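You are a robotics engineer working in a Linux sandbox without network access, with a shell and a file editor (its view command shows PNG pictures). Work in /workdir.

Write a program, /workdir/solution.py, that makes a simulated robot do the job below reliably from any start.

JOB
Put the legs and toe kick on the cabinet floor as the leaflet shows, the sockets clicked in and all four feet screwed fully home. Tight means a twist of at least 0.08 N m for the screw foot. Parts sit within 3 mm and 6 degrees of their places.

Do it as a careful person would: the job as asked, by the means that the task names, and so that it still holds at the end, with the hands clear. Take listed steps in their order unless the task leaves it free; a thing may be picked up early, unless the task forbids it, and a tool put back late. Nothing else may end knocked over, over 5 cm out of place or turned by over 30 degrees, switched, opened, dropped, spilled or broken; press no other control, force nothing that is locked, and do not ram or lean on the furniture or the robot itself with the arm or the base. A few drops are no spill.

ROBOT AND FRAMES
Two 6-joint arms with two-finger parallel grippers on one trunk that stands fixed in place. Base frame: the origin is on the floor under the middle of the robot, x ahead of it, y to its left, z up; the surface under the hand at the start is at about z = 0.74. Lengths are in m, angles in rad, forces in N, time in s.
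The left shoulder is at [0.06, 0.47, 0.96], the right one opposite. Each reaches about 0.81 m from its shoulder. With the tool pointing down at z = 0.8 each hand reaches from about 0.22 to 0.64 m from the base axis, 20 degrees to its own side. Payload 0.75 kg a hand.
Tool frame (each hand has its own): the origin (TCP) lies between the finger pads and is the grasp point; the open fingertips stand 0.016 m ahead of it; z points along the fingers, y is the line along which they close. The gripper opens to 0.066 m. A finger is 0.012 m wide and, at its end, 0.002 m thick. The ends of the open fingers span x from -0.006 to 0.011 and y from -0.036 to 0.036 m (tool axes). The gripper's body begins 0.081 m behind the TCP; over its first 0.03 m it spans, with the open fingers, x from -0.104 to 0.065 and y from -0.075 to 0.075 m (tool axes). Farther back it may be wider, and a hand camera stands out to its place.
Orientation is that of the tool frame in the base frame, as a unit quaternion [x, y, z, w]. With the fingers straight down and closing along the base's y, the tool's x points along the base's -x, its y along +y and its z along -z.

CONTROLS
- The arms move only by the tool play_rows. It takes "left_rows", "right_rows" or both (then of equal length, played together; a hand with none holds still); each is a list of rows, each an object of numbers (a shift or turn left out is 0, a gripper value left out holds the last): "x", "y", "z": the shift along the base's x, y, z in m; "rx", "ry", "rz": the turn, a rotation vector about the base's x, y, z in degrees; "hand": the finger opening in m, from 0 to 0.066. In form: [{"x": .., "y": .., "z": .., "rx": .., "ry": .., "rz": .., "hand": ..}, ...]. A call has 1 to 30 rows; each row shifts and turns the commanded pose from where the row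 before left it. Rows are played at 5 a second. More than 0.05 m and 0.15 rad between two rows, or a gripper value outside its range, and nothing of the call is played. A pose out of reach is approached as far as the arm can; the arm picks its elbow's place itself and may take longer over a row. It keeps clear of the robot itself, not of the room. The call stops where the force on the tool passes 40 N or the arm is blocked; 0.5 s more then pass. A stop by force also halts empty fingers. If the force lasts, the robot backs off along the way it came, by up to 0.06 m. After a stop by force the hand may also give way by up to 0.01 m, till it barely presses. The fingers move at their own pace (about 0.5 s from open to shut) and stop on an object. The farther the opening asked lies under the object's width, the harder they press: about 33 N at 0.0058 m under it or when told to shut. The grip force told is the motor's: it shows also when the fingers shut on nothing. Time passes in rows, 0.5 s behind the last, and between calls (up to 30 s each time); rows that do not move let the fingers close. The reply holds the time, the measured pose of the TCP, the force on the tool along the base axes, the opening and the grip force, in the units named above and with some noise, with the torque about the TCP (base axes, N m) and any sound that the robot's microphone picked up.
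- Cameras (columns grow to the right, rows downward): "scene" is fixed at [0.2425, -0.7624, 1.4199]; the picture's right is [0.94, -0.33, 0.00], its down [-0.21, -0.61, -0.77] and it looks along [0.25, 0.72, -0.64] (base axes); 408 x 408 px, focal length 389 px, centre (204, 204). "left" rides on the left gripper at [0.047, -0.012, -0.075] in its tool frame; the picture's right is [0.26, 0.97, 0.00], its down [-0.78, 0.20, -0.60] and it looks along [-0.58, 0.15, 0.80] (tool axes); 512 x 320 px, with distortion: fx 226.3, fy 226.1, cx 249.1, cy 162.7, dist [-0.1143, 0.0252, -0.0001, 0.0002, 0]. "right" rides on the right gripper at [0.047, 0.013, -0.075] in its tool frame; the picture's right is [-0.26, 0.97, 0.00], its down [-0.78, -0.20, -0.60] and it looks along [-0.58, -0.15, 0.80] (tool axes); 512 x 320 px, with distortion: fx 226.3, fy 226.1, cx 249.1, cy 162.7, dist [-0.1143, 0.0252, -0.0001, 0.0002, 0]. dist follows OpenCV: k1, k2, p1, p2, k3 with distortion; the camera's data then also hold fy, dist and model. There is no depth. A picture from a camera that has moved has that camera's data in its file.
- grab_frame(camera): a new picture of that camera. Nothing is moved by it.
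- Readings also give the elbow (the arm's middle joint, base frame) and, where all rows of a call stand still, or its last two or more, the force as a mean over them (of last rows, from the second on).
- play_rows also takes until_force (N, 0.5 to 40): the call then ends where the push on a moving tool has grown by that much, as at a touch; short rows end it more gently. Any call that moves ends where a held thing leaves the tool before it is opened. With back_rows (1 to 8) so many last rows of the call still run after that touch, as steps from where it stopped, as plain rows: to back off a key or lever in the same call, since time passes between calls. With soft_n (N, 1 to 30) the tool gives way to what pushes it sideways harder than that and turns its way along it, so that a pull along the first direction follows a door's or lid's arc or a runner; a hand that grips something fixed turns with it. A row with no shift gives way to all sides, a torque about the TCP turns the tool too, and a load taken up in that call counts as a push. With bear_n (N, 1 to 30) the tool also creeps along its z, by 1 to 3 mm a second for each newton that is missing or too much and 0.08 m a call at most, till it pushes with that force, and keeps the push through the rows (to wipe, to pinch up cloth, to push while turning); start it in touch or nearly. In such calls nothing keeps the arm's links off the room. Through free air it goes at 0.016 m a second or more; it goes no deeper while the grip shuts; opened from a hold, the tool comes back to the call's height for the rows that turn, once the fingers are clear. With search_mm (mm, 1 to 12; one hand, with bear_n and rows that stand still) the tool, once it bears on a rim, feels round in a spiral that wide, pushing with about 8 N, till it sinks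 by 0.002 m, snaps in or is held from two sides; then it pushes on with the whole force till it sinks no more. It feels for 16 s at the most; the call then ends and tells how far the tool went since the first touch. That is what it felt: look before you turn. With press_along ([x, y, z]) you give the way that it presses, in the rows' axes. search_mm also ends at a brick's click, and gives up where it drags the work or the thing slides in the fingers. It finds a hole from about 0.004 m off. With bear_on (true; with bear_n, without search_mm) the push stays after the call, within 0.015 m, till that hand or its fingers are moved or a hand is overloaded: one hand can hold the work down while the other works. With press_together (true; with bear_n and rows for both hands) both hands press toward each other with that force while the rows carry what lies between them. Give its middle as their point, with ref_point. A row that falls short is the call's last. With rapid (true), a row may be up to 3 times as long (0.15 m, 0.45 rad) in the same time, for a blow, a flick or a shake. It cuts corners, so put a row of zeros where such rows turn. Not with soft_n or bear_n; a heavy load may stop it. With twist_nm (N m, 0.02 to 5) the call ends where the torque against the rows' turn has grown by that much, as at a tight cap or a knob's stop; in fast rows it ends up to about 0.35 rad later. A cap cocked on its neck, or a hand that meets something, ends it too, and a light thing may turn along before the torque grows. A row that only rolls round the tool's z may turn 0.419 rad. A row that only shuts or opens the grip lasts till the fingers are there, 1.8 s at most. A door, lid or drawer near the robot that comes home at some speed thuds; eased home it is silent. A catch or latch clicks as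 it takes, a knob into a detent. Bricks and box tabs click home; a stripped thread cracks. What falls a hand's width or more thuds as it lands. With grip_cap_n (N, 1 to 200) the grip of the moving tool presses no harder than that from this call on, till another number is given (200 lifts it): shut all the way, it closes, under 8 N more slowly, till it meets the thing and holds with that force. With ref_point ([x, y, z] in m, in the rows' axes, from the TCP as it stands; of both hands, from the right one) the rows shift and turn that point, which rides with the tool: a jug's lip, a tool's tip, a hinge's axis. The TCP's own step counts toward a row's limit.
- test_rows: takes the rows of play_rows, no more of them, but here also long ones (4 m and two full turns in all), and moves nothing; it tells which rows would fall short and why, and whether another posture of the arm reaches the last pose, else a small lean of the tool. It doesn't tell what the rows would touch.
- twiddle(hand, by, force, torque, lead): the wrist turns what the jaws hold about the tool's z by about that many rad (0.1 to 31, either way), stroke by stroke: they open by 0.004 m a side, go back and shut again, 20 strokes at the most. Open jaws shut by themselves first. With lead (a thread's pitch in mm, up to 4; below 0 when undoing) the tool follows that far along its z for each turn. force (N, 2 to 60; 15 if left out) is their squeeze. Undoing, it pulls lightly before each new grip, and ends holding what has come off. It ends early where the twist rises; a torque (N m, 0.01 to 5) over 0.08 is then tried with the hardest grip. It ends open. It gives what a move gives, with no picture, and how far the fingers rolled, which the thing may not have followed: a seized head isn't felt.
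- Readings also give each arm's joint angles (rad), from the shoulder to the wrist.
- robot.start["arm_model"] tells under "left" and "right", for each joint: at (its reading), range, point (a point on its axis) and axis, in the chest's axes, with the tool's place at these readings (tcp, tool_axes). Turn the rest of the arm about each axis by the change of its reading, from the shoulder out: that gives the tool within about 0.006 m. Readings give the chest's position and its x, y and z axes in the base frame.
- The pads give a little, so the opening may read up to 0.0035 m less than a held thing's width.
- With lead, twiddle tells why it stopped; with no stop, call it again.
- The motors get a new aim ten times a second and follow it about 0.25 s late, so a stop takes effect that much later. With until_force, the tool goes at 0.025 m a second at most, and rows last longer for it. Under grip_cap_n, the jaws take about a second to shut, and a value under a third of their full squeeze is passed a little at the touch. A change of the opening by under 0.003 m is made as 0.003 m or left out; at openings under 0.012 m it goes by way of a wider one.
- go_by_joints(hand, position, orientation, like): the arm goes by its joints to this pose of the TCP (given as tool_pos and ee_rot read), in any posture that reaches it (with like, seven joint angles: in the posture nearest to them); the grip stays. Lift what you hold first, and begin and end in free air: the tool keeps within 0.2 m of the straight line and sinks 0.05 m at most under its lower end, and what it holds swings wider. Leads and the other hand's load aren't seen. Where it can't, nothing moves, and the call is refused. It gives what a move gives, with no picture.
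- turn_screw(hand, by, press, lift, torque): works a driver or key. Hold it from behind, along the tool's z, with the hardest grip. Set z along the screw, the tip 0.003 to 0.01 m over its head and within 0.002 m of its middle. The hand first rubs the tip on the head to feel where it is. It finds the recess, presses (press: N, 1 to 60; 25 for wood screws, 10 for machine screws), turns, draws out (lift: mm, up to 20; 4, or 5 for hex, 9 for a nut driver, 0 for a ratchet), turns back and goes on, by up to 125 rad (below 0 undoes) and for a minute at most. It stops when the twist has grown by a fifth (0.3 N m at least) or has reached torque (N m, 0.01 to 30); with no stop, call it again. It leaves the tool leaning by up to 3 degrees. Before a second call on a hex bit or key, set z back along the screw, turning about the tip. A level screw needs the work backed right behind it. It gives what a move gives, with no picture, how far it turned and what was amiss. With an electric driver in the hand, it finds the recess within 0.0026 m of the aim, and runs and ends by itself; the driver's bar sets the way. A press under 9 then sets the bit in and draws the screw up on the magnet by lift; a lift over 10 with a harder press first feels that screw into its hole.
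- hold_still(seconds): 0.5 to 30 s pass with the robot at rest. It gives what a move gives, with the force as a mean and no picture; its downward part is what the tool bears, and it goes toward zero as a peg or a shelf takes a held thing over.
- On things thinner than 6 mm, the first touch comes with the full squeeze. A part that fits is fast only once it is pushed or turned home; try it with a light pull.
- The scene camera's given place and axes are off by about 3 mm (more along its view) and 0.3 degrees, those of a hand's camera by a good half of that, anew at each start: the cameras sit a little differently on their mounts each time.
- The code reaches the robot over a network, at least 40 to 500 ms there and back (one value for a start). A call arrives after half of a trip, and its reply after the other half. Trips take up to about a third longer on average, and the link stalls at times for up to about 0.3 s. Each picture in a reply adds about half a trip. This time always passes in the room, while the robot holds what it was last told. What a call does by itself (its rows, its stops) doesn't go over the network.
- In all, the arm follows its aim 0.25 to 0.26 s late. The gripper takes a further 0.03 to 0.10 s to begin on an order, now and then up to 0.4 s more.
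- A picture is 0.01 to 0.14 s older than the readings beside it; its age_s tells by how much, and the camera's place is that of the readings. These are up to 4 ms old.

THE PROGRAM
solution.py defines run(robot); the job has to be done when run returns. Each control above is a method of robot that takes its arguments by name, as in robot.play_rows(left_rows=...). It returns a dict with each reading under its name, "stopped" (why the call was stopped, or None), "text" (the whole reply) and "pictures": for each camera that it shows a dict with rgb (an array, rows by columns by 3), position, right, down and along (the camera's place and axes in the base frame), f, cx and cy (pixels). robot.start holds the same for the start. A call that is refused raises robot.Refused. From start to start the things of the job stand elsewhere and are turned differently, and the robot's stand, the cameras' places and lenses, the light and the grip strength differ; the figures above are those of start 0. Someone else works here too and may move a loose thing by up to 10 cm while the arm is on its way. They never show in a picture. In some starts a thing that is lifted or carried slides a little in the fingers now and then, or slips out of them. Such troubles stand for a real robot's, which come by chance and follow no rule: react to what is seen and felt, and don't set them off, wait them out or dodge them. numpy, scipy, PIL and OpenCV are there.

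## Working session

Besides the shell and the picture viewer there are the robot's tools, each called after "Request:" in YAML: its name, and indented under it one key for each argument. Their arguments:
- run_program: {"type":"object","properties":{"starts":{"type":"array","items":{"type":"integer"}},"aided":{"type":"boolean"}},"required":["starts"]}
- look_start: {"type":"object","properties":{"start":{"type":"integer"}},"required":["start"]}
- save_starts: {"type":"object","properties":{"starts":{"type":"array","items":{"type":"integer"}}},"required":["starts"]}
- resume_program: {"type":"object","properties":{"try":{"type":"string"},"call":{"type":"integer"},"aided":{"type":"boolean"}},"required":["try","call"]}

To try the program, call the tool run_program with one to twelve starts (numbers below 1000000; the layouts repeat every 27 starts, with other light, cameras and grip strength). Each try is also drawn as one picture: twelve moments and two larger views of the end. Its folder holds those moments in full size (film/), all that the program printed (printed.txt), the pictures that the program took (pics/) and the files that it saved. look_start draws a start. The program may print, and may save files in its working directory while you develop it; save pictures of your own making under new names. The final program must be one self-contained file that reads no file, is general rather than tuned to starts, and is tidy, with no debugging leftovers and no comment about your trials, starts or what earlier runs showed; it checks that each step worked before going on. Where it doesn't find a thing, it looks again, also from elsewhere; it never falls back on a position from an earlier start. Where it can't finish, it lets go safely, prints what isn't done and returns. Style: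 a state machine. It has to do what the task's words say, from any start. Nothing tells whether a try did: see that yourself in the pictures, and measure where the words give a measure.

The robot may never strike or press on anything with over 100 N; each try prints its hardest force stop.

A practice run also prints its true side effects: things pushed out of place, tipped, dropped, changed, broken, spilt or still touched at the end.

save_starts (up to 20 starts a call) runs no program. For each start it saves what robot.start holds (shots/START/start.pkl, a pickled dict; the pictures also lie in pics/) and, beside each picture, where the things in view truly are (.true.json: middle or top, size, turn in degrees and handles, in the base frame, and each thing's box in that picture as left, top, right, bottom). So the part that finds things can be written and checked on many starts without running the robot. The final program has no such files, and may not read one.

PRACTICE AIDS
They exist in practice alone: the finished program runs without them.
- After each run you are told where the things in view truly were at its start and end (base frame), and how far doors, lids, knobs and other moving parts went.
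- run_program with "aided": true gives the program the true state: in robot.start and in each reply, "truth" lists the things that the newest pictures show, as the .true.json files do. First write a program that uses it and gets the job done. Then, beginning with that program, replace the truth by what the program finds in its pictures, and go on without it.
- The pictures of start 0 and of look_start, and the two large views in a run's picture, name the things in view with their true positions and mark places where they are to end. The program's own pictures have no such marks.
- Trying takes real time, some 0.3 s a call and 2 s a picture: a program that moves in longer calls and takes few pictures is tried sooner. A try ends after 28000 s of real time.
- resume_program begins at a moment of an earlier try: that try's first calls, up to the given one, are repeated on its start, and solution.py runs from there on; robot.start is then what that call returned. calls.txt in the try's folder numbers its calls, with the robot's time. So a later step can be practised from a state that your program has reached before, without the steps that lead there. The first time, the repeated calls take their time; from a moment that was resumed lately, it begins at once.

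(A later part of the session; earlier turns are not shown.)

```bash
cd /workdir; cat src/70_skills.py
```

```text
# ---------------------------------------------------------------- skills

# Looks at the floor for the calibration: height, tilt, spin, lean.
FLOOR_LOOKS = ((1.05, 10, 0), (1.02, 15, 75), (1.0, 25, 150), (0.94, 0, 30), (0.92, 25, 0), (0.98, 10, -20, 20),
               (1.02, 15, -75), (1.0, 25, -150))
# Looks at an arm's own half of the table: spot, height, tilt, spin.
TABLE_LOOKS = (((0.42, 0.03), 1.05, 10, 0), ((0.62, 0.12), 1.03, 10, -45), ((0.64, 0.30), 1.02, 0, 0),
               ((0.62, 0.44), 1.02, 0, 50), ((0.40, 0.42), 1.04, -15, 0), ((0.38, 0.28), 1.02, 0, 60))
OTHER_LOOKS = (((0.66, 0.0), 1.02, 20, 20), ((0.70, 0.22), 1.0, 10, 70), ((0.56, 0.50), 1.02, 0, -70),
               ((0.32, 0.50), 1.02, -10, -60), ((0.30, 0.12), 1.02, 0, 90))
TABLE_SPOTS = lattice(np.arange(0.2, 0.8, 0.004), np.arange(-0.62, 0.62, 0.004), [TABLE])
FLOOR_DOUBT = (0.005, 0.005, 0.0015, 0.005, 0.005, 0.03)
# Offsets to try in turn where a thing does not go in.
SEARCH = [0.0004 * max(n - 1, 0) * rot_z(2.4 * n)[0] for n in range(8)]
KICK_SLANT = 0.07
ROLL_RANGE = 2.8
SCREWING_HEIGHT = FOOT.height + 0.002
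TIGHT = 0.1


def level(pose):
    return upright(*pose.p[:2], yaw=pose.yaw)


class Worker:
    """The two arms, the scene as they know it, and what they can do in it."""

    def __init__(self, robot):
        self.robot, self.scene = robot, Scene()
        self.arms = [Arm(robot, "left"), Arm(robot, "right")]
        self.origin = None   # poses of the tool and of the carried thing when that was taken

    # ------------------------------------------------------------ getting about

    def other(self, arm):
        return self.arms[arm is self.arms[0]]

    def travel(self, arm, goal, opening=OPEN):
        """Take a hand and its load to a pose, clear of all known things."""
        things = self.scene.things() if self.scene.floor else []
        for _ in range(5):
            if arm.adrift:
                arm.engage()
            path = route(arm, goal, things, 0.016 if arm.carried else 0.03)
            if not arm.follow(path, rest=1, hand=None if arm.carried else opening):
                return
        raise Trouble(f"the {arm.name} arm is held up")

    def park(self, arm):
        rest = arm.stance(np.array([0.3, 0.42 * arm.side, 1.02]))
        if length(arm.pose.p - rest.p) > 0.06:
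            self.travel(arm, rest)

    def use(self, arm):
        self.park(self.other(arm))

    def approach(self, arm, tool):
        """The last way down to a grasp."""
        arm.move(over(tool, 0.012), step=0.012)
        arm.move(tool, step=0.006, rest=1)
        if arm.settle(tool, within=0.0015) > 0.004:
            raise Trouble(f"the {arm.name} hand did not get to its grasp")

    def grip(self, arm, shape, tool):
        """Go to a grasp and shut the fingers; if they catch on something wider, try a little higher."""
        opening = arm.opening
        for rise in (0, 0.004):
            self.approach(arm, over(tool, rise))
            arm.set_fingers(0.0)
            if abs(arm.opening - shape.grip_width) < 0.004:
                return
            if arm.opening < shape.grip_width:
                break
            arm.set_fingers(min(opening, OPEN))
        raise Trouble(f"the {arm.name} hand missed the {shape.name}")

    def let_go(self, arm, opening=OPEN):
        arm.carried = None
        arm.set_fingers(opening)
        path = next(filter(None, (arm.line(arm.pose, over(arm.pose, HOVER * share)) for share in (1, 0.6, 0.3))), [])
        arm.follow(path, rest=1)

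    # ------------------------------------------------------------ looking

    def look(self, arm):
        return View(arm, self.robot.grab_frame(camera=arm.name)["pictures"][arm.name])

    def look_round(self, looks):
        views = []
        for arm in sorted(self.arms, key=lambda arm: abs(arm.pose.p[1])):
            self.use(arm)
            for (x, y), *angles in looks:
                self.travel(arm, arm.viewpoint((x, y * arm.side), *angles))
                views.append(self.look(arm))
        return views

    def calibrate(self):
        """Look at the floor in many postures and work out the errors of both arms."""
        sightings, floor = [], None
        for arm in self.arms:
            self.use(arm)
            for number, angles in enumerate(FLOOR_LOOKS):
                target = [0.41, 0, 0] if floor is None else floor.p
                self.travel(arm, arm.viewpoint(target + 0.03 * arm.side * np.array([0, 1, 0]), *angles))
                view = self.look(arm)
                guess = floor if sightings and sightings[-1][0].arm is arm else spot_floor([view])
                fit = fit_floor(view, guess)
                if fit.share > 0.7 and fit.count > 60:
                    sightings.append((view, fit))
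                    floor = calibrate(self.arms, sightings, guess if floor is None else floor)
            if sum(view.arm is arm for view, _ in sightings) < len(FLOOR_LOOKS) - 2:
                raise Trouble("the cabinet floor was not seen well")
        views = [view for view, _ in sightings]
        for view in views:
            view.update()
        self.scene.floor = Thing(FLOOR, floor)
        behind = (floor @ FLOOR.skin)[:, 0].max()
        self.scene.rack = Thing(Shape("rack", [Box([0, -0.16, 0], [0.09, 0.16, 0.03])]), upright(behind + 0.002, floor.p[1]))
        return views

    def take_stock(self, views=()):
        """Find the floor, the toe kick and all loose parts; what is missing is sought from elsewhere."""
        views = list(views)
        for looks in (TABLE_LOOKS, OTHER_LOOKS):
            views += self.look_round(looks)
            if self.read_scene(views):
                return

    def read_scene(self, views):
        """Bring the scene up to date from these pictures; tells whether everything was found."""
        scene = self.scene
        scene.table = scene.table or spot_table(views)
        for guess in (lambda: scene.floor.pose, lambda: spot_floor(views)):
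            scene.floor.pose = guess()
            sights = floor_sights(views, scene.floor.pose, scene.built(), [])
            fit = Fit(sights, scene.floor.pose, LEVEL_TWISTS, (0.01, 0.01, 0.05), (8, 5, 3, 2))
            if fit.share > 0.55:
                scene.floor.pose = fit.pose
                break
        else:
            return False
        complete, scene.kick, scene.loose = True, None, []
        if not scene.kick_hung and not scene.open_holes(LEG):
            scene.kick_hung = spot_hung_kick(scene.floor.pose @ KICK_SEAT, views) is not None
        if not scene.kick_hung:
            pose = spot_kick(views, scene.built())
            scene.kick, complete = pose and Thing(KICK, pose), pose is not None
        others, spots = scene.built() + scene.movable(), scene.supports(TABLE_SPOTS)
        for part in PARTS:
            seats = [scene.mounted(part, hole).pose.p + rise * UP for hole in scene.open_holes(part) for rise in (0, 0.008)]
            wanted = len(scene.open_holes(part))
            found = spot_parts(part, views, others, np.vstack([spots] + seats), wanted)
            scene.loose += found
            complete &= len(found) == wanted
        return complete

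    def see_floor(self, view):
        """The floor's pose as this view has it, which is what counts for the hand that took it."""
        scene = self.scene
        fit = fit_floor(view, scene.floor.pose, scene.built() + scene.movable(), FLOOR_DOUBT)
        if fit.share < 0.6 or fit.count < 25:
            raise Trouble("the cabinet floor is not where it was")
        scene.floor.pose = level(fit.pose)
        return fit.pose

    def see_carried(self, view):
        carried = view.arm.carried
        pose = fit_carried(view, carried)
        if pose is None:
            raise Trouble(f"the {carried.shape.name} sits badly in the hand")
        carried.pose = pose

    def check_surroundings(self, view, place):
        """Make sure that no unknown part stands near a place."""
        spots = self.scene.supports(place + lattice(*[np.arange(-0.06, 0.061, 0.004)] * 2, [0]))
        for part in PARTS:
            if spot_parts(part, [view], self.scene.built() + self.scene.movable(), spots, 1):
                raise Trouble(f"a {part.name} has been moved")

    # ------------------------------------------------------------ small parts

    def pick(self, arm, thing, tool):
        scene, grasp = self.scene, thing.pose.inverse @ tool
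        self.use(arm)
        for _ in range(3):
            self.travel(arm, lookout(thing.pose @ grasp))
            view, others = self.look(arm), scene.built() + scene.movable(but=thing)
            spots = thing.pose.p + lattice(*[np.arange(-0.024, 0.025, 0.002)] * 2, [0])
            found = spot_parts(thing.shape, [view], others, spots, 1, least=0.2)
            if not found:
                raise Trouble(f"the {thing.shape.name} is not where it was")
            moved, thing.pose = length(found[0].pose.p - thing.pose.p), found[0].pose
            if moved < 0.008:
                break
            if effort(arm, thing.pose @ grasp, OPEN, scene.things(but=thing)) == np.inf:
                raise Trouble(f"the {thing.shape.name} needs another grasp")
        self.check_surroundings(view, thing.pose.p)
        if grasp.R[2, 2] > -0.95:
            self.travel(arm, over(thing.pose @ grasp, 0.03))
        self.grip(arm, thing.shape, thing.pose @ grasp)
        scene.loose.remove(thing)
        arm.carried = Thing(thing.shape, arm.pose.inverse @ thing.pose)
        self.origin = thing.pose @ grasp, thing.pose
        arm.move(over(arm.pose, 0.02), step=0.01)

    def presenting(self, arm, place):
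        """The tool pose that stands the carried part at a place, turned no more than needed."""
        part = arm.pose @ arm.carried.pose
        return Pose(place.p, matrix_of(np.cross(part.R[:, 2], place.R[:, 2])) @ part.R) @ arm.carried.pose.inverse

    def set_down(self, arm, tool, place, checked=True):
        self.travel(arm, over(tool, 0.02))
        view = self.look(arm)
        if checked:
            self.see_carried(view)
            view.cover(Thing(arm.carried.shape, view.tool @ arm.carried.pose))
            self.check_surroundings(view, place.p)
        else:
            arm.carried.pose = fit_carried(view, arm.carried) or arm.carried.pose
        tool, part = self.presenting(arm, place), arm.carried.shape
        arm.move(over(tool, 0.008), step=0.008, rest=1)
        arm.lower(over(tool, -0.003), arm.carried.pose.p)
        self.let_go(arm)
        self.scene.loose.append(Thing(part, place))

    def move_part(self, thing, arm, pick, rest):
        place = Pose((rest @ pick.inverse @ thing.pose).p)
        self.pick(arm, thing, pick)
        self.set_down(arm, rest, place)

    def seating(self, arm, part, hole, grasp):
        """The tool pose that holds a part in its seat, turned so that the camera looks across the floor."""
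        scene = self.scene
        cost, tool = best_turn(arm, scene.mounted(part, hole).pose, grasp, scene.things(but_hole=hole),
                               scene.floor.pose.R @ unit(HOLES[hole]))
        if cost == np.inf:
            raise Trouble(f"the seat of a {part.name} is out of reach")
        return tool

    def beside(self, arm, tool):
        """A pose near one over a socket, where a black leg is not seen against the black socket."""
        poses = [tool @ Pose(shift) for shift in ([-0.05, 0, 0], [0, 0.06, 0], [0, -0.06, 0], [-0.03, 0, -0.09])]
        return max((pose for pose in poses + [tool] if arm.chain.joints(pose, ELBOW_STRETCHED) is not None or pose is tool),
                   key=lambda pose: min(gap(pose @ arm.body, self.scene.things()), 0.02))

    def insert(self, arm, hole):
        """Put the carried part into its seat over a hole; a socket is pressed until it clicks."""
        scene, part = self.scene, arm.carried.shape
        seat, depth = scene.seat(part, hole), SEAT_DEPTH[part]
        above = over(self.seating(arm, part, hole, arm.carried.pose.inverse), depth + 0.018)
        for offset in SEARCH:
            if part is LEG:
                self.travel(arm, self.beside(arm, above))
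                self.see_carried(self.look(arm))
            self.travel(arm, above)
            view = self.look(arm)
            if part is not LEG:
                self.see_carried(view)
            view.cover(Thing(part, view.tool @ arm.carried.pose))
            tool, tip = self.presenting(arm, self.see_floor(view) @ seat).shifted(offset), arm.carried.pose.p
            arm.move(over(tool, depth + 0.010), step=0.008, rest=1)
            arm.settle(over(tool, depth + 0.007), tip, tries=2)
            if self.push_home(arm, tool, arm.lower(tool, tip)):
                break
            arm.press(0)
            arm.move(over(tool, depth + 0.016), step=0.008, rest=1)
        else:
            raise Trouble(f"the {part.name} does not go in")
        arm.press(0)
        scene.placed.add((part, hole))
        self.let_go(arm)
        self.check_seated(arm, part, hole)

    def push_home(self, arm, tool, left):
        """Press the carried part down what is left of its way; tells whether it got there."""
        part = arm.carried.shape
        if part is SOCKET:
            arm.heard = ""
            for force in (10, 18, 25, 31):
                if arm.press(force) or "snap" in arm.heard:
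                    break
            return "snap" in arm.heard
        if left > SEAT_DEPTH[part] - 0.004:
            return False
        arm.press(5)
        return arm.pose.p[2] - tool.p[2] < 0.004

    def check_seated(self, arm, part, hole):
        """Look whether a part is in its seat; returns that seat as this hand sees it."""
        scene, view = self.scene, self.look(arm)
        seat = self.see_floor(view) @ scene.seat(part, hole)
        fit = fit_part(part, seat, [view], scene.built(but_hole=hole), (0.002, 0.002, 0.004))
        if fit.share < 0.35 or length(fit.pose.p - seat.p) > 0.005:
            if part is not SOCKET and not scene.turned[hole]:
                scene.placed.remove((part, hole))
            raise Trouble(f"the {part.name} is not in its seat")
        return seat

    def is_home(self, views, hole):
        """Whether these views, placed true to the floor, show a foot at its full depth."""
        seat = self.scene.mounted(FOOT, hole).pose
        fit = fit_part(FOOT, seat, views, spread=(0.002, 0.002, 0.005))
        return fit.share > 0.35 and abs(fit.pose.p - seat.p)[2] < 0.0035

    def screw(self, arm, hole):
        """Turn a foot home, stroke by stroke. It is pressed down so that its leg does not turn along."""
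        scene = self.scene
        self.use(arm)
        above = over(self.seating(arm, FOOT, hole, part_grasp(FOOT)))
        self.travel(arm, above)
        self.check_seated(arm, FOOT, hole)
        for _ in range(8):
            arm.roll(-ROLL_RANGE)
            seat = scene.mounted(FOOT, hole).pose
            fit = fit_part(FOOT, seat, [self.look(arm)])
            if fit.share < 0.5:
                raise Trouble("a foot is not in its seat")
            shift, lean = (fit.pose.p - seat.p) * [1, 1, 0], matrix_of(np.cross(UP, arm.pose.R[:, 2]))
            scene.floor.pose = scene.floor.pose.shifted(shift)
            self.grip(arm, FOOT, Pose(seat.p + shift + SCREWING_HEIGHT * UP, lean @ arm.pose.R))
            tight = self.stroke(arm, hole)
            self.let_go(arm)
            arm.engage()
            if tight:
                self.travel(arm, above)
                self.check_seated(arm, FOOT, hole)
                scene.tight.add(hole)
                return
        raise Trouble("a foot does not get tight")

    def stroke(self, arm, hole):
        """Turn the gripped foot as far as the wrist goes; tells whether it has become tight."""
        turned, begin = self.scene.turned, arm.q[5]
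        stopped = arm.turn_pressing(17 if turned[hole] < THREAD_TURN else 21, [ROLL_RANGE - 0.5], TIGHT)
        turned[hole] += arm.q[5] - begin
        tight = "torque" in (stopped or "") and turned[hole] > THREAD_TURN - 0.5
        if tight:
            arm.turn_pressing(21, np.linspace(arm.q[5], min(arm.q[5] + 0.6, ROLL_RANGE), 12), 1.25 * TIGHT)
        arm.press(0)
        return tight

    # ------------------------------------------------------------ the floor

    def lead_floor(self, arm, hole, grasp, way):
        """Slide and turn the floor by a socket that is clicked in, for as long as it keeps to the way."""
        scene = self.scene
        self.use(arm)
        self.travel(arm, over(scene.floor.pose @ grasp))
        expected = scene.floor.pose
        seen = self.see_floor(self.look(arm))
        if length(seen.p - expected.p) > 0.01:
            raise Trouble("the cabinet floor has been moved")
        self.grip(arm, SOCKET, seen @ grasp)
        lift = (arm.pose.p[2] + 0.001 - (way[0] @ grasp).p[2]) * UP
        pivot = Pose(HOLES[hole])
        for first in range(0, len(way), 6):
            stopped = arm.follow([arm.chain.solve((pose @ grasp).shifted(lift)) for pose in way[first:first + 6]], rest=2)
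            view, expected, fits = self.look(arm), level(arm.pose @ grasp.inverse), []
            for slip in np.arange(-3, 4) * 0.06:
                scene.floor.pose = expected @ pivot @ Pose([0, 0, 0], rot_z(slip)) @ pivot.inverse
                fits.append(fit_floor(view, scene.floor.pose, scene.built(), FLOOR_DOUBT))
            scene.floor.pose = level(max(fits, key=lambda fit: fit.count).pose)
            if stopped or length(scene.floor.pose.p - expected.p) > 0.015:
                break
        arm.press(0)
        self.let_go(arm)
        self.see_floor(self.look(arm))

    # ------------------------------------------------------------ the toe kick

    def grip_kick(self, arm, grasp):
        scene, kick = self.scene, self.scene.kick
        self.use(arm)
        views = []
        for pose in (arm.viewpoint(kick.pose @ (grasp.p * [0.6, 0, 0]), 0.98, 10, -20), over(kick.pose @ grasp)):
            self.travel(arm, pose, kick_opening(grasp) if views else OPEN)
            views.append(self.look(arm))
            fit = fit_kick(kick.pose, views, scene.built() + scene.loose)
            if fit.share < 0.5:
                raise Trouble("the toe kick is not where it was")
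            kick.pose = fit.pose
        self.grip(arm, KICK, kick.pose @ grasp)

    def pick_kick(self, arm, grasp, held):
        self.grip_kick(arm, grasp)
        if self.scene.floor.distance(self.scene.kick.pose.p) > 0.02:
            self.origin = None, self.scene.kick.pose
        self.scene.kick, arm.carried = None, Thing(KICK, held.inverse)
        arm.move(over(arm.pose, 0.05), step=0.01)

    def slide_kick(self, arm, grasp, held, way):
        kick = self.scene.kick
        self.grip_kick(arm, grasp)
        slid, rest = (kick.pose @ way[0].inverse @ pose for pose in way[-2:])
        stopped = arm.move(over(arm.pose.shifted(slid.p - kick.pose.p), 0.001), step=0.01, rest=2)
        if held is not grasp:
            arm.move(over(rest @ held, 0.004), step=0.005, rest=1)
            arm.lower(over(rest @ held, -0.008), np.zeros(3))
        kick.pose = level(arm.pose @ held.inverse)
        self.let_go(arm, KICK_OPENING)
        if stopped:
            raise Trouble("the toe kick does not slide")

    def stand_kick(self, arm, place):
        self.origin = tool, _ = place @ arm.carried.pose.inverse, place
        self.travel(arm, over(tool, 0.06))
        arm.move(over(tool, 0.02), step=0.008, rest=1)
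        arm.lower(over(tool, -0.01), arm.carried.pose.p)
        self.let_go(arm, KICK_OPENING)
        self.scene.kick = Thing(KICK, place)

    def watch(self, watcher, held=()):
        """Two views of the front legs from the side, placed true to the floor."""
        scene, views = self.scene, []
        for post in sorted(watching_posts(scene, watcher), key=lambda post: length(post.p - watcher.pose.p)):
            if length(watcher.pose.p - post.p) > 0.02:
                self.travel(watcher, post)
            view = self.look(watcher)
            view.cover(Thing(hand_shape(KICK.grip_width), self.other(watcher).pose))
            floor = fit_floor(view, scene.floor.pose, scene.built() + scene.loose + list(held), FLOOR_DOUBT)
            if floor.share < 0.6:
                raise Trouble("the cabinet floor is not where it was")
            view.pose = scene.floor.pose @ floor.pose.inverse @ view.pose
            views.append(view)
        return views

    def watch_kick(self, arm):
        """The pose of the carried toe kick, as the other hand sees it."""
        kick = Thing(KICK, arm.pose @ arm.carried.pose)
        fit = fit_held_kick(self.watch(self.other(arm), [kick]), arm.pose, kick.pose, self.scene.built())
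        if fit.share < 0.5:
            raise Trouble("the toe kick sits badly in the hand")
        arm.carried.pose = arm.pose.inverse @ fit.pose
        return fit.pose

    def hang_kick(self, arm):
        """Lower the carried toe kick over the front legs, aslant, so that its rings go on one by one."""
        scene = self.scene
        seat = scene.floor.pose @ KICK_SEAT
        tops = seat @ RING_MOUTHS + KICK_RISE * UP

        def tool(ring, first):
            """The tool pose that puts a ring's mouth on its leg, the first ring being the lower."""
            R = seat.R @ rot_y(KICK_SLANT * np.sign(RING_MOUTHS[first, 0]))
            return Pose(tops[ring] - R @ RING_MOUTHS[ring], R) @ arm.carried.pose.inverse

        first = reach_to(arm, tops).argmin()
        self.travel(arm, over(tool(first, first), 0.02))
        tries = {0: iter(SEARCH), 1: iter(SEARCH)}
        while not (on := (self.watch_kick(arm) @ RING_MOUTHS - tops)[:, 2] < -0.003).all():
            first = on.argmax() if on.any() else first
            ring = 1 - first if on.any() else first
            offset = next(tries[ring], None)
            if offset is None:
                raise Trouble("the toe kick does not go over the legs")
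            goal, tip = tool(ring, first).shifted(offset), arm.carried.pose @ RING_MOUTHS[ring]
            if (arm.pose @ tip - tops[ring])[2] < 0.004:
                arm.move(over(arm.pose, 0.006), step=0.004, rest=1)
            arm.move(over(goal, 0.009), step=0.008, rest=1)
            arm.settle(over(goal, 0.007), tip, tries=2)
            arm.lower(over(goal, -0.008), tip)
        goal = seat @ arm.carried.pose.inverse
        arm.move(over(goal, KICK_RISE - 0.02), step=0.004, rest=1)
        arm.lower(over(goal, -0.002), arm.carried.pose.p, 0.007)
        arm.press(5)
        arm.press(0)
        scene.kick_hung = True
        self.let_go(arm, KICK_OPENING)

    def check_kick(self):
        """Look whether the toe kick is all the way down; if not, it counts as loose again."""
        scene = self.scene
        seat = scene.floor.pose @ KICK_SEAT
        watcher = min(self.arms, key=lambda arm: min(length(post.p - arm.pose.p) for post in watching_posts(scene, arm)))
        self.use(watcher)
        pose = spot_hung_kick(seat, self.watch(watcher))
        scene.kick_down = scene.kick_hung = bool(pose and (pose @ RING_MOUTHS - seat @ RING_MOUTHS)[:, 2].max() < 0.003)
        if pose is None:
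            raise Trouble("the toe kick is not on the legs")
        if not scene.kick_down:
            scene.kick = Thing(KICK, pose)
```

```bash
cd /workdir; cat src/80_job.py; cat mk.py
```

```text
# ---------------------------------------------------------------- the state machine

class State(Enum):
    CALIBRATE = auto()
    SOCKETS = auto()
    LEGS = auto()
    KICK = auto()
    FEET = auto()
    CHECK = auto()
    RECOVER = auto()
    GIVE_UP = auto()
    DONE = auto()


class Job(Worker):
    """Each state's method does one piece of work and returns the next state."""

    MOST_TROUBLES, MOST_STEPS = 14, 120

    def __init__(self, robot):
        super().__init__(robot)
        self.state, self.troubles, self.steps = State.CALIBRATE, 0, 0

    def run(self):
        while self.state is not State.DONE:
            self.step()

    def step(self):
        handler = getattr(self, "on_" + self.state.name.lower())
        self.steps += 1
        try:
            self.state = handler()
        except Exception as trouble:   # also a refused call, or a picture that nothing can be made of
            print(f"{self.state.name}: {trouble}")
            self.troubles += 1
            self.state = State.RECOVER
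        if self.state is not State.DONE and (self.troubles > self.MOST_TROUBLES or self.steps > self.MOST_STEPS):
            self.state = State.GIVE_UP

    def next_stage(self):
        """The first of the leaflet's steps that is not finished."""
        scene = self.scene
        for unfinished, state in ((scene.open_holes(SOCKET), State.SOCKETS), (scene.open_holes(LEG), State.LEGS),
                                  (not scene.kick_down, State.KICK), (len(scene.tight) < 4, State.FEET)):
            if unfinished:
                return state
        return State.CHECK

    def on_calibrate(self):
        self.take_stock(self.calibrate())
        return self.next_stage()

    def on_sockets(self):
        self.work_on(SOCKET)
        return self.next_stage()

    def on_legs(self):
        self.work_on(LEG)
        return self.next_stage()

    def on_kick(self):
        if self.scene.kick_hung:
            self.check_kick()
        elif self.scene.kick is None:
            raise Trouble("the toe kick is not found")
        elif not self.bring_floor_near():
            plan = plan_hanging(self.scene, hanging_grasps(self.scene, self.arms), self.scene.kick.pose)
            if plan is None:
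                self.stage_kick()
            else:
                _, arm, grasp = plan
                self.pick_kick(arm, grasp, grasp)
                self.hang_kick(arm)
        return self.next_stage()

    def on_feet(self):
        loose = [hole for hole in range(4) if (FOOT, hole) in self.scene.placed and hole not in self.scene.tight]
        if loose:
            self.screw(self.arm_for(loose[0]), loose[0])
        else:
            self.work_on(FOOT)
        return self.next_stage()

    def on_check(self):
        """Look over the finished work and take the hands away."""
        scene = self.scene
        for arm in sorted(self.arms, key=lambda arm: abs(arm.pose.p[1])):
            self.use(arm)
            views = self.watch(arm)
            for hole in range(4):
                if self.arm_for(hole) is arm and not self.is_home(views, hole):
                    scene.tight.remove(hole)
            self.park(arm)
        if len(scene.tight) < 4:
            raise Trouble("a foot is not fully home")
        return State.DONE

    def on_recover(self):
        for arm in self.arms:
            self.free_hand(arm)
        if self.scene.floor is None:
            return State.CALIBRATE
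        self.take_stock()
        return self.next_stage()

    def on_give_up(self):
        """Set down what is held, take the hands away and tell what is left to do."""
        for arm, action in product(self.arms, (self.free_hand, self.lay_down, self.park)):
            with suppress(Exception):
                action(arm)
        scene = self.scene
        left = [f"{len(scene.open_holes(part))} {part.name}(s) not in place" for part in PARTS if scene.open_holes(part)]
        left += ["toe kick not in place"] * (not scene.kick_down)
        left += [f"{4 - len(scene.tight)} foot(s) not tight"] * (len(scene.tight) < 4)
        print("Not done:", ", ".join(left or ["the last look over the work"]))
        return State.DONE

    # ------------------------------------------------------------ choosing what to do

    def free_hand(self, arm):
        """Get a hand away from the work, empty; what it carries goes back to where it was taken."""
        if not arm.carried:
            if arm.pose.p[2] < TABLE + 0.2:
                self.let_go(arm)
            return arm.engage()
        arm.move(over(arm.pose, 0.02), step=0.008, rest=1)
        if arm.carried.shape is KICK:
            return self.stand_kick(arm, self.origin[1])
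        return self.set_down(arm, *self.origin, checked=False)

    def lay_down(self, arm):
        """Lower what a hand still holds on to whatever is under it."""
        if arm.carried:
            arm.lower(over(arm.pose, TABLE - (arm.pose @ arm.body)[:, 2].min()), np.zeros(3))
            self.let_go(arm)

    def arm_for(self, hole):
        return min(self.arms, key=lambda arm: reach_to(arm, self.scene.floor.pose @ HOLES[hole]))

    def work_on(self, part):
        """Put in one part of a kind, or do what has to come first."""
        scene = self.scene
        spots = {hole: scene.floor.pose @ HOLES[hole] for hole in scene.open_holes(part)}
        holes = [hole for hole, spot in spots.items() if reach_to(self.arm_for(hole), spot) < EASY_REACH + 0.01]
        if (part is not SOCKET or not holes) and self.bring_floor_near():
            return None
        loose = [thing for thing in scene.loose if thing.shape is part]
        if not loose:
            raise Trouble(f"a {part.name} is not found")
        pairs = sorted(product(loose, holes or spots), key=lambda pair: length(pair[0].pose.p - spots[pair[1]]))
        for thing, hole in pairs:
            arm = self.arm_for(hole)
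            cost, tool = best_turn(arm, thing.pose, part_grasp(part), scene.things(but=thing))
            if cost < 2:
                self.pick(arm, thing, tool)
                return self.insert(arm, hole)
        for thing, hole in pairs:
            plan = plan_move(scene, self.arms, thing, self.arm_for(hole), spots[hole])
            if plan:
                return self.move_part(thing, *plan)
        if self.bring_floor_near():
            return None
        for thing in loose:
            blockers, room = in_the_way(scene, self.arms, thing)
            if blockers:
                return self.move_aside(blockers, room)
        raise Trouble(f"no {part.name} can be reached")

    def bring_floor_near(self):
        """Do one thing toward having all holes in easy reach; False if they already are."""
        scene = self.scene
        if worst_reach(self.arms, scene.floor.pose) < EASY_REACH + 0.01:
            return False
        way, blockers = plan_floor(scene, self.arms)
        if blockers:
            self.move_aside(blockers, [Thing(FLOOR, pose) for pose in way[::-2]])
            return True
        handle = way and plan_handle(scene, self.arms, way)
        if not handle:
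            raise Trouble("the cabinet floor cannot be brought into reach")
        self.lead_floor(*handle, way)
        return True

    def move_aside(self, blockers, keep_out):
        for thing in blockers:
            plan = thing.shape is not KICK and plan_move(self.scene, self.arms, thing, keep_out=keep_out)
            if plan:
                return self.move_part(thing, *plan)
        if self.scene.kick not in blockers:
            raise Trouble("a part that is in the way cannot be moved")
        return self.stage_kick(keep_out)

    def stage_kick(self, keep_out=()):
        """Bring the toe kick toward a place where a hand can take it by its middle, or make room for that.

        A far toe kick is drawn by its end or taken aslant; where it stands square, it may be in
        the rack, which lets it lean only a little.
        """
        scene = self.scene
        square = abs(wrap(scene.kick.pose.yaw + np.pi / 2)) < 0.05
        for leans in ((0, 5), (0, 5, 12, 18, 25, 32, 40)):
            picks = kick_picks(scene, self.arms, (0, 0.025, 0.045, 0.06), leans)
            slide = plan_kick_slide(scene, kick_picks(scene, self.arms, [0.147], leans))
            if (picks or slide) if square else (picks and picks[0][0] < STRAINED):
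                break
        if slide and (not picks or slide[0] < picks[0][0]):
            lane = [Thing(KICK, pose) for pose in slide[-1][::-3]]
            blockers = [thing for thing in scene.loose if gap(thing.skin + 0.02 * UP, lane) < 0.008]
            return self.move_aside(blockers, lane) if blockers else self.slide_kick(*slide[1:])
        plan = picks and plan_kick_move(scene, self.arms, picks, keep_out)
        if not plan:
            raise Trouble("the toe kick cannot be brought into reach")
        arm, grasp, held, place, blockers = plan
        if blockers:
            return self.move_aside(blockers, [Thing(KICK, place)])
        self.pick_kick(arm, grasp, held)
        return self.stand_kick(arm, place)


def run(robot):
    Job(robot).run()
"""mk.py [clean] [resume=RUN:CALL] [stop=expr] [v] [extra=file]"""
import sys,glob
o=dict(a.split('=',1) if '=' in a else (a,'1') for a in sys.argv[1:])
s='\n\n'.join(open(f).read().strip('\n')+'\n' for f in sorted(glob.glob('/workdir/src/*.py')))
if 'clean' not in o:
    r=o.get('resume'); r=r and (r.split(':')[0],int(r.split(':')[1]))
    s+='\nRESUME=%r\nVERBOSE=%r\nSTOP=lambda job:%s\n'%(r,'v' in o,o.get('stop','False'))
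    s+='TRACED="pick set_down insert push_home check_seated screw stroke lead_floor slide_kick pick_kick stand_kick hang_kick watch_kick check_kick is_home take_stock read_scene approach".split()\n'
    s+='QUIET="fit_floor fit_carried fit_part fit_held_kick ring_rise spot_kick settle lower".split()\n'
    if 'extra' in o: s+=open(o['extra']).read()
    s+=open('/workdir/dev/harness.py').read()
open('/workdir/solution.py','w').write(s)
```

```bash
cd /workdir; cat src/60_plan.py
```

```text
# ---------------------------------------------------------------- planning

HOVER = 0.055          # how high the hand stands over a grasp to look at it
EASY_REACH = 0.555     # from the shoulder, for work with the fingers straight down
LEAST_GAP = 0.006
OVER_PARTS = TABLE + 0.125   # an empty hand at this height clears any standing part, known or not
KICK_OPENING = 0.036
STRAINED = 10.0        # the effort of a stretched arm, which is a last resort
TURNS = np.radians(np.arange(0, 360, 15))


class Scene:
    """What is known to be where."""

    def __init__(self):
        self.table = self.rack = self.floor = self.kick = None
        self.loose = []
        self.placed = set()       # (part, hole) that are in their place
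        self.turned = [0.0] * 4   # how far each foot has been screwed
        self.tight = set()        # holes whose foot is tight
        self.kick_hung = self.kick_down = False   # it is on the legs; it was seen to be all the way down

    def seat(self, part, hole):
        """Where a part sits over a hole, in the floor's frame."""
        sunk = THREAD_LENGTH * min(self.turned[hole] / THREAD_TURN, 1) if part is FOOT else 0
        return Pose(HOLES[hole] + (SEAT_HEIGHT[part] - sunk) * UP)

    def mounted(self, part, hole):
        return Thing(part, self.floor.pose @ self.seat(part, hole))

    def built(self, but_hole=None):
        """All that is on the floor already."""
        parts = [self.mounted(part, hole) for part, hole in product(PARTS, range(4))
                 if (part, hole) in self.placed and hole != but_hole]
        return parts + [Thing(KICK, self.floor.pose @ KICK_SEAT)] * self.kick_hung

    def movable(self, but=None):
        return [thing for thing in self.loose + [self.kick] if thing is not None and thing is not but]

    def things(self, but=None, but_hole=None):
        return [self.floor] + self.built(but_hole) + self.movable(but)

    def within_table(self, points):
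        """How far points are from the table's edges."""
        return -self.table.distance(points)

    def supports(self, spots):
        """Where things can stand: those spots that lie over the floor or the table, at the height of these."""
        on_floor = (abs(self.floor.pose.inverse @ spots) < FLOOR_HALF)[:, :2].all(1)
        return np.c_[spots[:, :2], TABLE + FLOOR_THICKNESS * on_floor][on_floor | (self.within_table(spots) > 0)]

    def open_holes(self, part):
        return [hole for hole in range(4) if (part, hole) not in self.placed]


def gap(points, things):
    """The least distance from these points to the table and the things."""
    points = points.reshape(-1, 3)
    least, points = points[:, 2].min() - TABLE, points[points[:, 2] < TABLE + 0.17]
    for thing in things:
        near = points[length(points[:, :2] - thing.pose.p[:2]) < thing.shape.radius + 0.04]
        least = min(least, thing.distance(near).min(initial=0.04))
    return least


def backed(tool, distance):
    return tool @ Pose([0, 0, -distance])


def over(tool, height=HOVER):
    return tool.shifted(height * UP)


def lookout(tool):
    """Where the hand stands back from a grasp, so that its camera sees the spot past the fingers."""
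    excess = max(np.pi - tool.lean - np.radians(50), 0)
    return backed(Pose(tool.p, matrix_of(excess * unit(np.cross(UP, tool.R[:, 2]))) @ tool.R), HOVER + 0.06 * excess)


def reach_to(arm, points):
    return length((points - arm.chain.shoulder.p)[..., :2])


def effort(arm, tool, opening, things):
    """How awkward it is to come to a tool pose from above; inf if impossible."""
    q = arm.chain.joints(tool, ELBOW_LEAST)
    if q is None or q[1] > SHOULDER_MOST or q[4] < WRIST_LEAST:
        return np.inf
    poses = [tool, over(tool, HOVER / 2), over(tool, 0.07), lookout(tool)]
    if any(arm.chain.joints(pose) is None for pose in poses[2:]):
        return np.inf
    room = gap(np.array([pose @ hand_shape(opening).skin for pose in poses]), things)
    if room < LEAST_GAP:
        return np.inf
    strain = 5 * max(0.95 - q[2], 0) + STRAINED * (q[2] < ELBOW_STRETCHED)
    return strain + 0.3 * abs(q[3]) + 0.1 * abs(q[5]) + 100 * max(0.018 - room, 0)


def part_grasp(part, tilt=0.0, short=0.0):
    """A tool pose in the part's frame, the fingers tilted from its axis about their closing line.

    Stopping short, to take the part's top with the very tips, gains a little reach.
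    """
    grasp = Pose(part.grip_height * UP, rot_y(-tilt) @ DOWN)
    return backed(Pose((part.height - 0.008) * UP, grasp.R), short) if short else grasp


def best_turn(arm, place, grasp, things, facing=None):
    """(effort, tool pose) for the best turn of a grasp about a round part's axis.

    facing is the side on which the camera is best placed.
    """
    away, options = place.p - arm.chain.shoulder.p, []
    for turn in TURNS + np.arctan2(away[1], away[0]) - (place @ grasp).yaw:
        tool = place @ Pose([0, 0, 0], rot_z(turn)) @ grasp
        cost = effort(arm, tool, OPEN, things)
        options.append((cost + (0 if facing is None else 1 - facing @ tool.R[:, 0]), tool))
    return min(options, key=lambda option: option[0])


def part_picks(arms, thing, things):
    """Ways to take a standing part, as (arm, tool pose), the steepest first."""
    strained = []
    for short, tilt in product((0, 0.01, 0.013, 0.016), np.radians([0, 15, 25, 35, 45, 51, 55, 59, 62, 65])):
        for arm in sorted(arms, key=lambda arm: reach_to(arm, thing.pose.p)):
            cost, tool = best_turn(arm, thing.pose, part_grasp(thing.shape, tilt, short), things)
            if cost < STRAINED and short < 0.012:
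                yield arm, tool
            elif cost < np.inf:
                strained.append((cost % STRAINED + 200 * short, arm, tool))
    yield from (option[1:] for option in sorted(strained, key=lambda option: option[0]))


def resting_places(scene, things):
    """Spots on the table or the floor where a small part can stand with room around it."""
    spots = lattice(np.arange(0.24, 0.59, 0.01), np.arange(-0.51, 0.52, 0.01), [TABLE])
    spots = spots[scene.within_table(spots) > 0.045]
    local = scene.floor.pose.inverse @ spots
    beyond = (abs(local) - FLOOR_HALF)[:, :2].max(1)
    on_floor = (beyond < -0.025) & (length(local[:, None] - HOLES).min(1) > 0.042)
    spots[on_floor, 2] += FLOOR_THICKNESS
    spots = spots[on_floor | (beyond > 0.045)]
    for thing in things + [scene.rack]:
        if thing is not scene.floor:
            spots = spots[np.min([thing.distance(spots + z * UP) for z in (0.002, 0.03)], 0) > 0.045]
    return spots


def plan_rest(scene, arm, thing, grasp, taker, toward, keep_out=()):
    """Where an arm should stand a part so that the taker can grasp it from straight above."""
    things = scene.things(but=thing)
    spots = resting_places(scene, things + list(keep_out))
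    spots = spots[(reach_to(taker, spots) < EASY_REACH) & (reach_to(arm, spots) < EASY_REACH + 0.2 * np.sin(
        np.arccos(abs(grasp.R[2, 2]))))]
    strain = sum(4 * abs(reach_to(a, spots) - 0.5) for a in {arm, taker})
    for spot in spots[np.argsort(length(spots - toward) + strain)][:80:2]:
        cost, tool = best_turn(arm, Pose(spot), grasp, things)
        if cost < 1.5 and best_turn(taker, Pose(spot), part_grasp(thing.shape), things)[0] < 1.5:
            return tool
    return None


def plan_move(scene, arms, thing, taker=None, toward=None, keep_out=()):
    """(arm, tool pose to pick, tool pose to set down) that bring a part within the taker's easy reach."""
    for arm, pick in islice(part_picks(arms, thing, scene.things(but=thing)), 4):
        rest = plan_rest(scene, arm, thing, thing.pose.inverse @ pick, taker or arm,
                         thing.pose.p if toward is None else toward, keep_out)
        if rest is not None:
            return arm, pick, rest
    return None


def in_the_way(scene, arms, thing):
    """The loose things that keep the hands from a part, and the room that a hand needs there."""
    for arm, tool in part_picks(arms, thing, [scene.floor] + scene.built()):
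        hands = [Thing(hand_shape(OPEN), pose) for pose in (tool, over(tool), lookout(tool))]
        points = np.array([hand.skin for hand in hands])
        room = Thing(Shape("room", [Box(points.min((0, 1)), points.max((0, 1)))]), Pose([0, 0, 0]))
        return [other for other in scene.movable(but=thing) if gap(points, [other]) < LEAST_GAP], [room]
    return [], []


def worst_reach(arms, floor):
    return np.min([reach_to(arm, floor @ HOLES) for arm in arms], 0).max()


def floor_way(start, goal):
    """Poses of the floor on its way to a goal: first slid, then turned."""
    way = start.way_to(goal)
    slides = np.linspace(0, 1, 2 + int(length(way[:3]) / 0.01))[1:]
    turns = np.linspace(0, 1, 2 + int(length(way[3:]) / 0.05))[1:]
    return [start.nudged(way * np.repeat([a, b], 3)) for a, b in [(a, 0) for a in slides] + [(1, b) for b in turns]]


def plan_floor(scene, arms):
    """(way, things that block it) to a pose of the floor where all of its holes are in easy reach."""
    start, options = scene.floor.pose, []
    for x, y, lean, yaw in product(np.arange(0.35, 0.42, 0.005), np.arange(-0.08, 0.081, 0.01),
                                   np.radians([-10, -5, 0, 5, 10]), (-np.pi / 2, np.pi / 2)):
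        goal = upright(x, y, yaw=yaw + lean)
        reach, turn = worst_reach(arms, goal), abs(wrap(goal.yaw - start.yaw))
        if reach < EASY_REACH - 0.005 and scene.within_table(goal @ HOLES).min() > 0.025:
            options.append((40 * max(reach - 0.53, 0) + 2 * length(goal.p - start.p) + turn + abs(lean) + (yaw > 0), goal))
    standing = [thing for thing in scene.movable() if thing.pose.p[2] < TABLE + 0.009] + [scene.rack]
    needed = [min(scene.floor.distance(thing.skin).min() - 0.002, 0.02) for thing in standing]
    best = (np.inf, None, None)
    for cost, goal in sorted(options, key=lambda option: option[0]):
        if cost >= best[0]:
            break
        way = floor_way(start, goal)
        blockers = [thing for thing, least in zip(standing, needed)
                    if FLOOR.distance(np.array([pose.inverse @ thing.skin for pose in way])).min() < least]
        if scene.rack not in blockers and cost + 0.6 * len(blockers) < best[0]:
            best = (cost + 0.6 * len(blockers), way, blockers)
    return best[1:]


def plan_handle(scene, arms, way):
    """(arm, hole, grasp in the floor's frame) of a socket by which the floor can be led along a way."""
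    options = []
    for arm, hole, turn in product(arms, range(4), TURNS):
        if (SOCKET, hole) in scene.placed:
            grasp = scene.seat(SOCKET, hole) @ Pose([0, 0, 0], rot_z(turn)) @ part_grasp(SOCKET)
            costs = [effort(arm, scene.floor.pose @ grasp, OPEN, scene.things(but_hole=hole))]
            costs += [effort(arm, pose @ grasp, OPEN, scene.movable()) for pose in way[::-3]]
            if max(costs) < np.inf:
                rolls = [arm.chain.solve(pose @ grasp)[5] for pose in [scene.floor.pose] + way]
                if abs(np.diff(rolls)).max() < 1:
                    options.append((max(costs) + 1 - unit(HOLES[hole]) @ grasp.R[:, 0], arm, hole, grasp))
    return min(options, key=lambda option: option[0])[1:] if options else None


def kick_grasp(along, tilt, flip=0.0, lean=0.0):
    """A tool pose on the board's top edge: tilted in the board's plane, leaning out of it.

    A leaning hand goes deeper, since the edge comes down as the board turns in line with the fingers.
    """
    height = (KICK.height - 0.012) * (1 + np.cos(lean)) / 2
    return Pose([along, 0, height], rot_x(lean) @ rot_y(-tilt) @ rot_z(flip) @ DOWN)


def kick_opening(grasp):
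    """Narrow, to stay clear of the rings, but wider for a hand that leans."""
    return round(KICK_OPENING + 0.03 * abs(grasp.R[1, 2]), 3)


def kick_effort(arm, pose, grasp, things):
    tool = pose @ grasp
    body = tool @ np.vstack([piece.skin for piece in hand_shape(KICK_OPENING).pieces[4:]])
    if arm.chain.joints(tool) is None or gap(body, [Thing(KICK, pose)]) < LEAST_GAP:
        return np.inf
    return effort(arm, tool, kick_opening(grasp), things + [Thing(RINGS, pose)])


def hanging_grasps(scene, arms):
    """(effort, arm, grasp) for the balanced grasps by which the toe kick can be lowered over the legs."""
    seat, things = scene.floor.pose @ KICK_SEAT, scene.things(but=scene.kick)
    options = [(kick_effort(arm, seat, grasp, things) + abs(tilt), arm, grasp) for arm in arms
               for tilt, flip in product(np.radians(np.arange(-40, 41, 10)), (0, np.pi))
               for grasp in [kick_grasp(0, tilt, flip)]]
    return sorted([option for option in options if option[0] < np.inf], key=lambda option: option[0])


def plan_hanging(scene, grasps, pose):
    """The best of these (effort, arm, grasp) that also takes the toe kick from a pose."""
    things = scene.things(but=scene.kick)
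    options = [(cost + kick_effort(arm, pose, grasp, things), arm, grasp) for cost, arm, grasp in grasps]
    return min([option for option in options if option[0] < 3], key=lambda option: option[0], default=None)


def kick_picks(scene, arms, alongs, leans):
    """(effort, arm, grasp, grasp once the board has come in line with the fingers), the best first."""
    picks, things = [], scene.things(but=scene.kick)
    for arm, along, tilt, flip, lean in product(arms, both_ways(alongs), np.radians(np.arange(-60, 61, 10)),
                                                (0, np.pi), np.radians(both_ways(leans))):
        grasp = kick_grasp(along, tilt, flip, lean)
        cost = kick_effort(arm, scene.kick.pose, grasp, things) + 12 * abs(along) + abs(tilt) + 12 * lean ** 2
        if cost < np.inf:
            picks.append((cost, arm, grasp, kick_grasp(along, tilt, flip) if abs(lean) > 0.1 else grasp))
    return sorted(picks, key=lambda pick: pick[0])


def plan_kick_slide(scene, picks):
    """(effort, arm, grasp, grasp once shut, way) that draws the toe kick lengthwise, by its end, to an arm's side.

    The way's last pose lies so much nearer that the hand can stand the board upright there.
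    """
    fixed = [scene.floor] + scene.built()
    for cost, arm, grasp, held in picks:
        outward, shoulder = unit(grasp.p * [1, 0, 0]), scene.kick.pose.inverse @ arm.chain.shoulder.p
        way = [scene.kick.pose @ Pose(outward * step) for step in np.arange(0, shoulder @ outward - 0.19, 0.01)]
        if len(way) < 4 or any(kick_effort(arm, pose, grasp, fixed) == np.inf for pose in way[::-3]):
            continue
        for nearer in np.arange(0, 0.1, 0.01):
            rest = way[-1] @ Pose([0, np.sign(shoulder[1]) * nearer, 0])
            if nearer and gap(over(rest, 0.02) @ KICK.skin, fixed + [scene.rack]) < LEAST_GAP:
                break
            if scene.within_table(rest @ KICK.skin).min() > 0.02 and (
                    held is grasp or kick_effort(arm, rest, held, fixed) < STRAINED):
                return cost + 1, arm, grasp, held, way + [rest]
    return None


def plan_kick_move(scene, arms, picks, keep_out):
    """(arm, grasp, grasp once shut, resting pose, things in the way) to carry the toe kick to where it is easy to take."""
    kick, fixed, options = scene.kick, [scene.floor] + scene.built(), []
    grasps = hanging_grasps(scene, arms)
    for x, y, yaw in product(np.arange(0.28, 0.6, 0.015), np.arange(-0.45, 0.46, 0.03), TURNS):
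        pose = upright(x, y, yaw=yaw)
        ends = pose @ KICK.skin[[0, len(KICK.pieces[0].skin) - 1]]
        reach = min(reach_to(arm, pose.p) for arm in arms)
        if scene.within_table(ends).min() > 0.03 and ends[:, 0].max() < 0.64 and reach < 0.66:
            options.append((3 * length(pose.p - kick.pose.p) + 0.4 * abs(wrap(yaw - kick.pose.yaw))
                            + 8 * max(reach - 0.55, 0), pose))
    best = (np.inf,)
    for cost, pose in sorted(options, key=lambda option: option[0]):
        if cost >= best[0]:
            break
        skin = pose @ KICK.skin
        if min(thing.distance(skin).min() for thing in [scene.floor, scene.rack, *keep_out]) < 0.016:
            continue
        blockers = [thing for thing in scene.loose if thing.distance(skin).min() < 0.02]
        others = fixed + [thing for thing in scene.loose if thing not in blockers]
        cost += 1.5 * len(blockers)
        if cost >= best[0] or min(thing.distance(skin).min() for thing in fixed) < 0.016:
            continue
        setting = [(extra - picks[0][0] + kick_effort(arm, pose, held, others), arm, grasp, held)
                   for extra, arm, grasp, held in picks[:4]]
        extra, arm, grasp, held = min(setting, key=lambda option: option[0])
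        if cost + extra < best[0]:
            cost += extra + min([more + kick_effort(taker, pose, final, others) for more, taker, final in grasps],
                                default=0)
            if cost < best[0]:
                best = (cost, arm, grasp, held, pose, blockers)
    return best[1:] or None


def watching_posts(scene, arm):
    """Two tool poses, on the arm's own side of the floor, from which its camera sees the front legs."""
    middle, posts = scene.floor.pose @ HOLES[:2].mean(0), []
    for bearing in np.radians([65, 115]):
        away = np.array([np.cos(bearing), arm.side * np.sin(bearing), 0])
        place = middle * [1, 1, 0] + 0.25 * away + 0.98 * UP
        posts.append(Pose(place, rot_z(np.arctan2(-away[1], -away[0])) @ rot_y(-0.55) @ DOWN))
    return posts


def route(arm, goal, things, margin):
    """Joint paths (up, across, down) that take the hand and its load to a goal, as low as is clear."""
    start, chain, body = arm.pose, arm.chain, arm.body

    def raised(pose, z):
        inward = unit((chain.shoulder.p - pose.p) * [1, 1, 0])
        for pull in np.arange(0, 0.15, 0.005):
            higher = pose.shifted(max(z - pose.p[2], 0) * UP + pull * inward)
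            if chain.joints(higher, ELBOW_ON_THE_WAY) is not None:
                return higher
        return pose

    def room(path):
        return gap(np.array([chain.pose(q) @ body for q in path]), things)

    def shaft(low, high):
        return [chain.solve(low.nudged(low.way_to(high) * t)) for t in np.linspace(0, 1, 2 + int(length(high.p - low.p) / 0.02))]

    best = (-np.inf, None)
    for z in np.arange(min(start.p[2], goal.p[2]) if arm.carried else OVER_PARTS, 1.07, 0.012):
        up, down = shaft(start, raised(start, z)), shaft(goal, raised(goal, z))[::-1]
        level = list(np.linspace(up[-1], down[0], 2 + int(abs(down[0] - up[-1]).max() / 0.05)))
        spare = min(room(level) - margin, room(up) - min(margin, room(up[:1]) - 0.003),
                    room(down) - min(margin, room(down[-1:]) - 0.003))
        best = max(best, (spare, up[1:] + up[-1:] * 2 + level[1:] + level[-1:] * 2 + down[1:]), key=lambda b: b[0])
        if spare >= 0:
            break
    if best[0] < LEAST_GAP - margin:
        raise Trouble(f"the {arm.name} hand has no clear way")
    return best[1]
```

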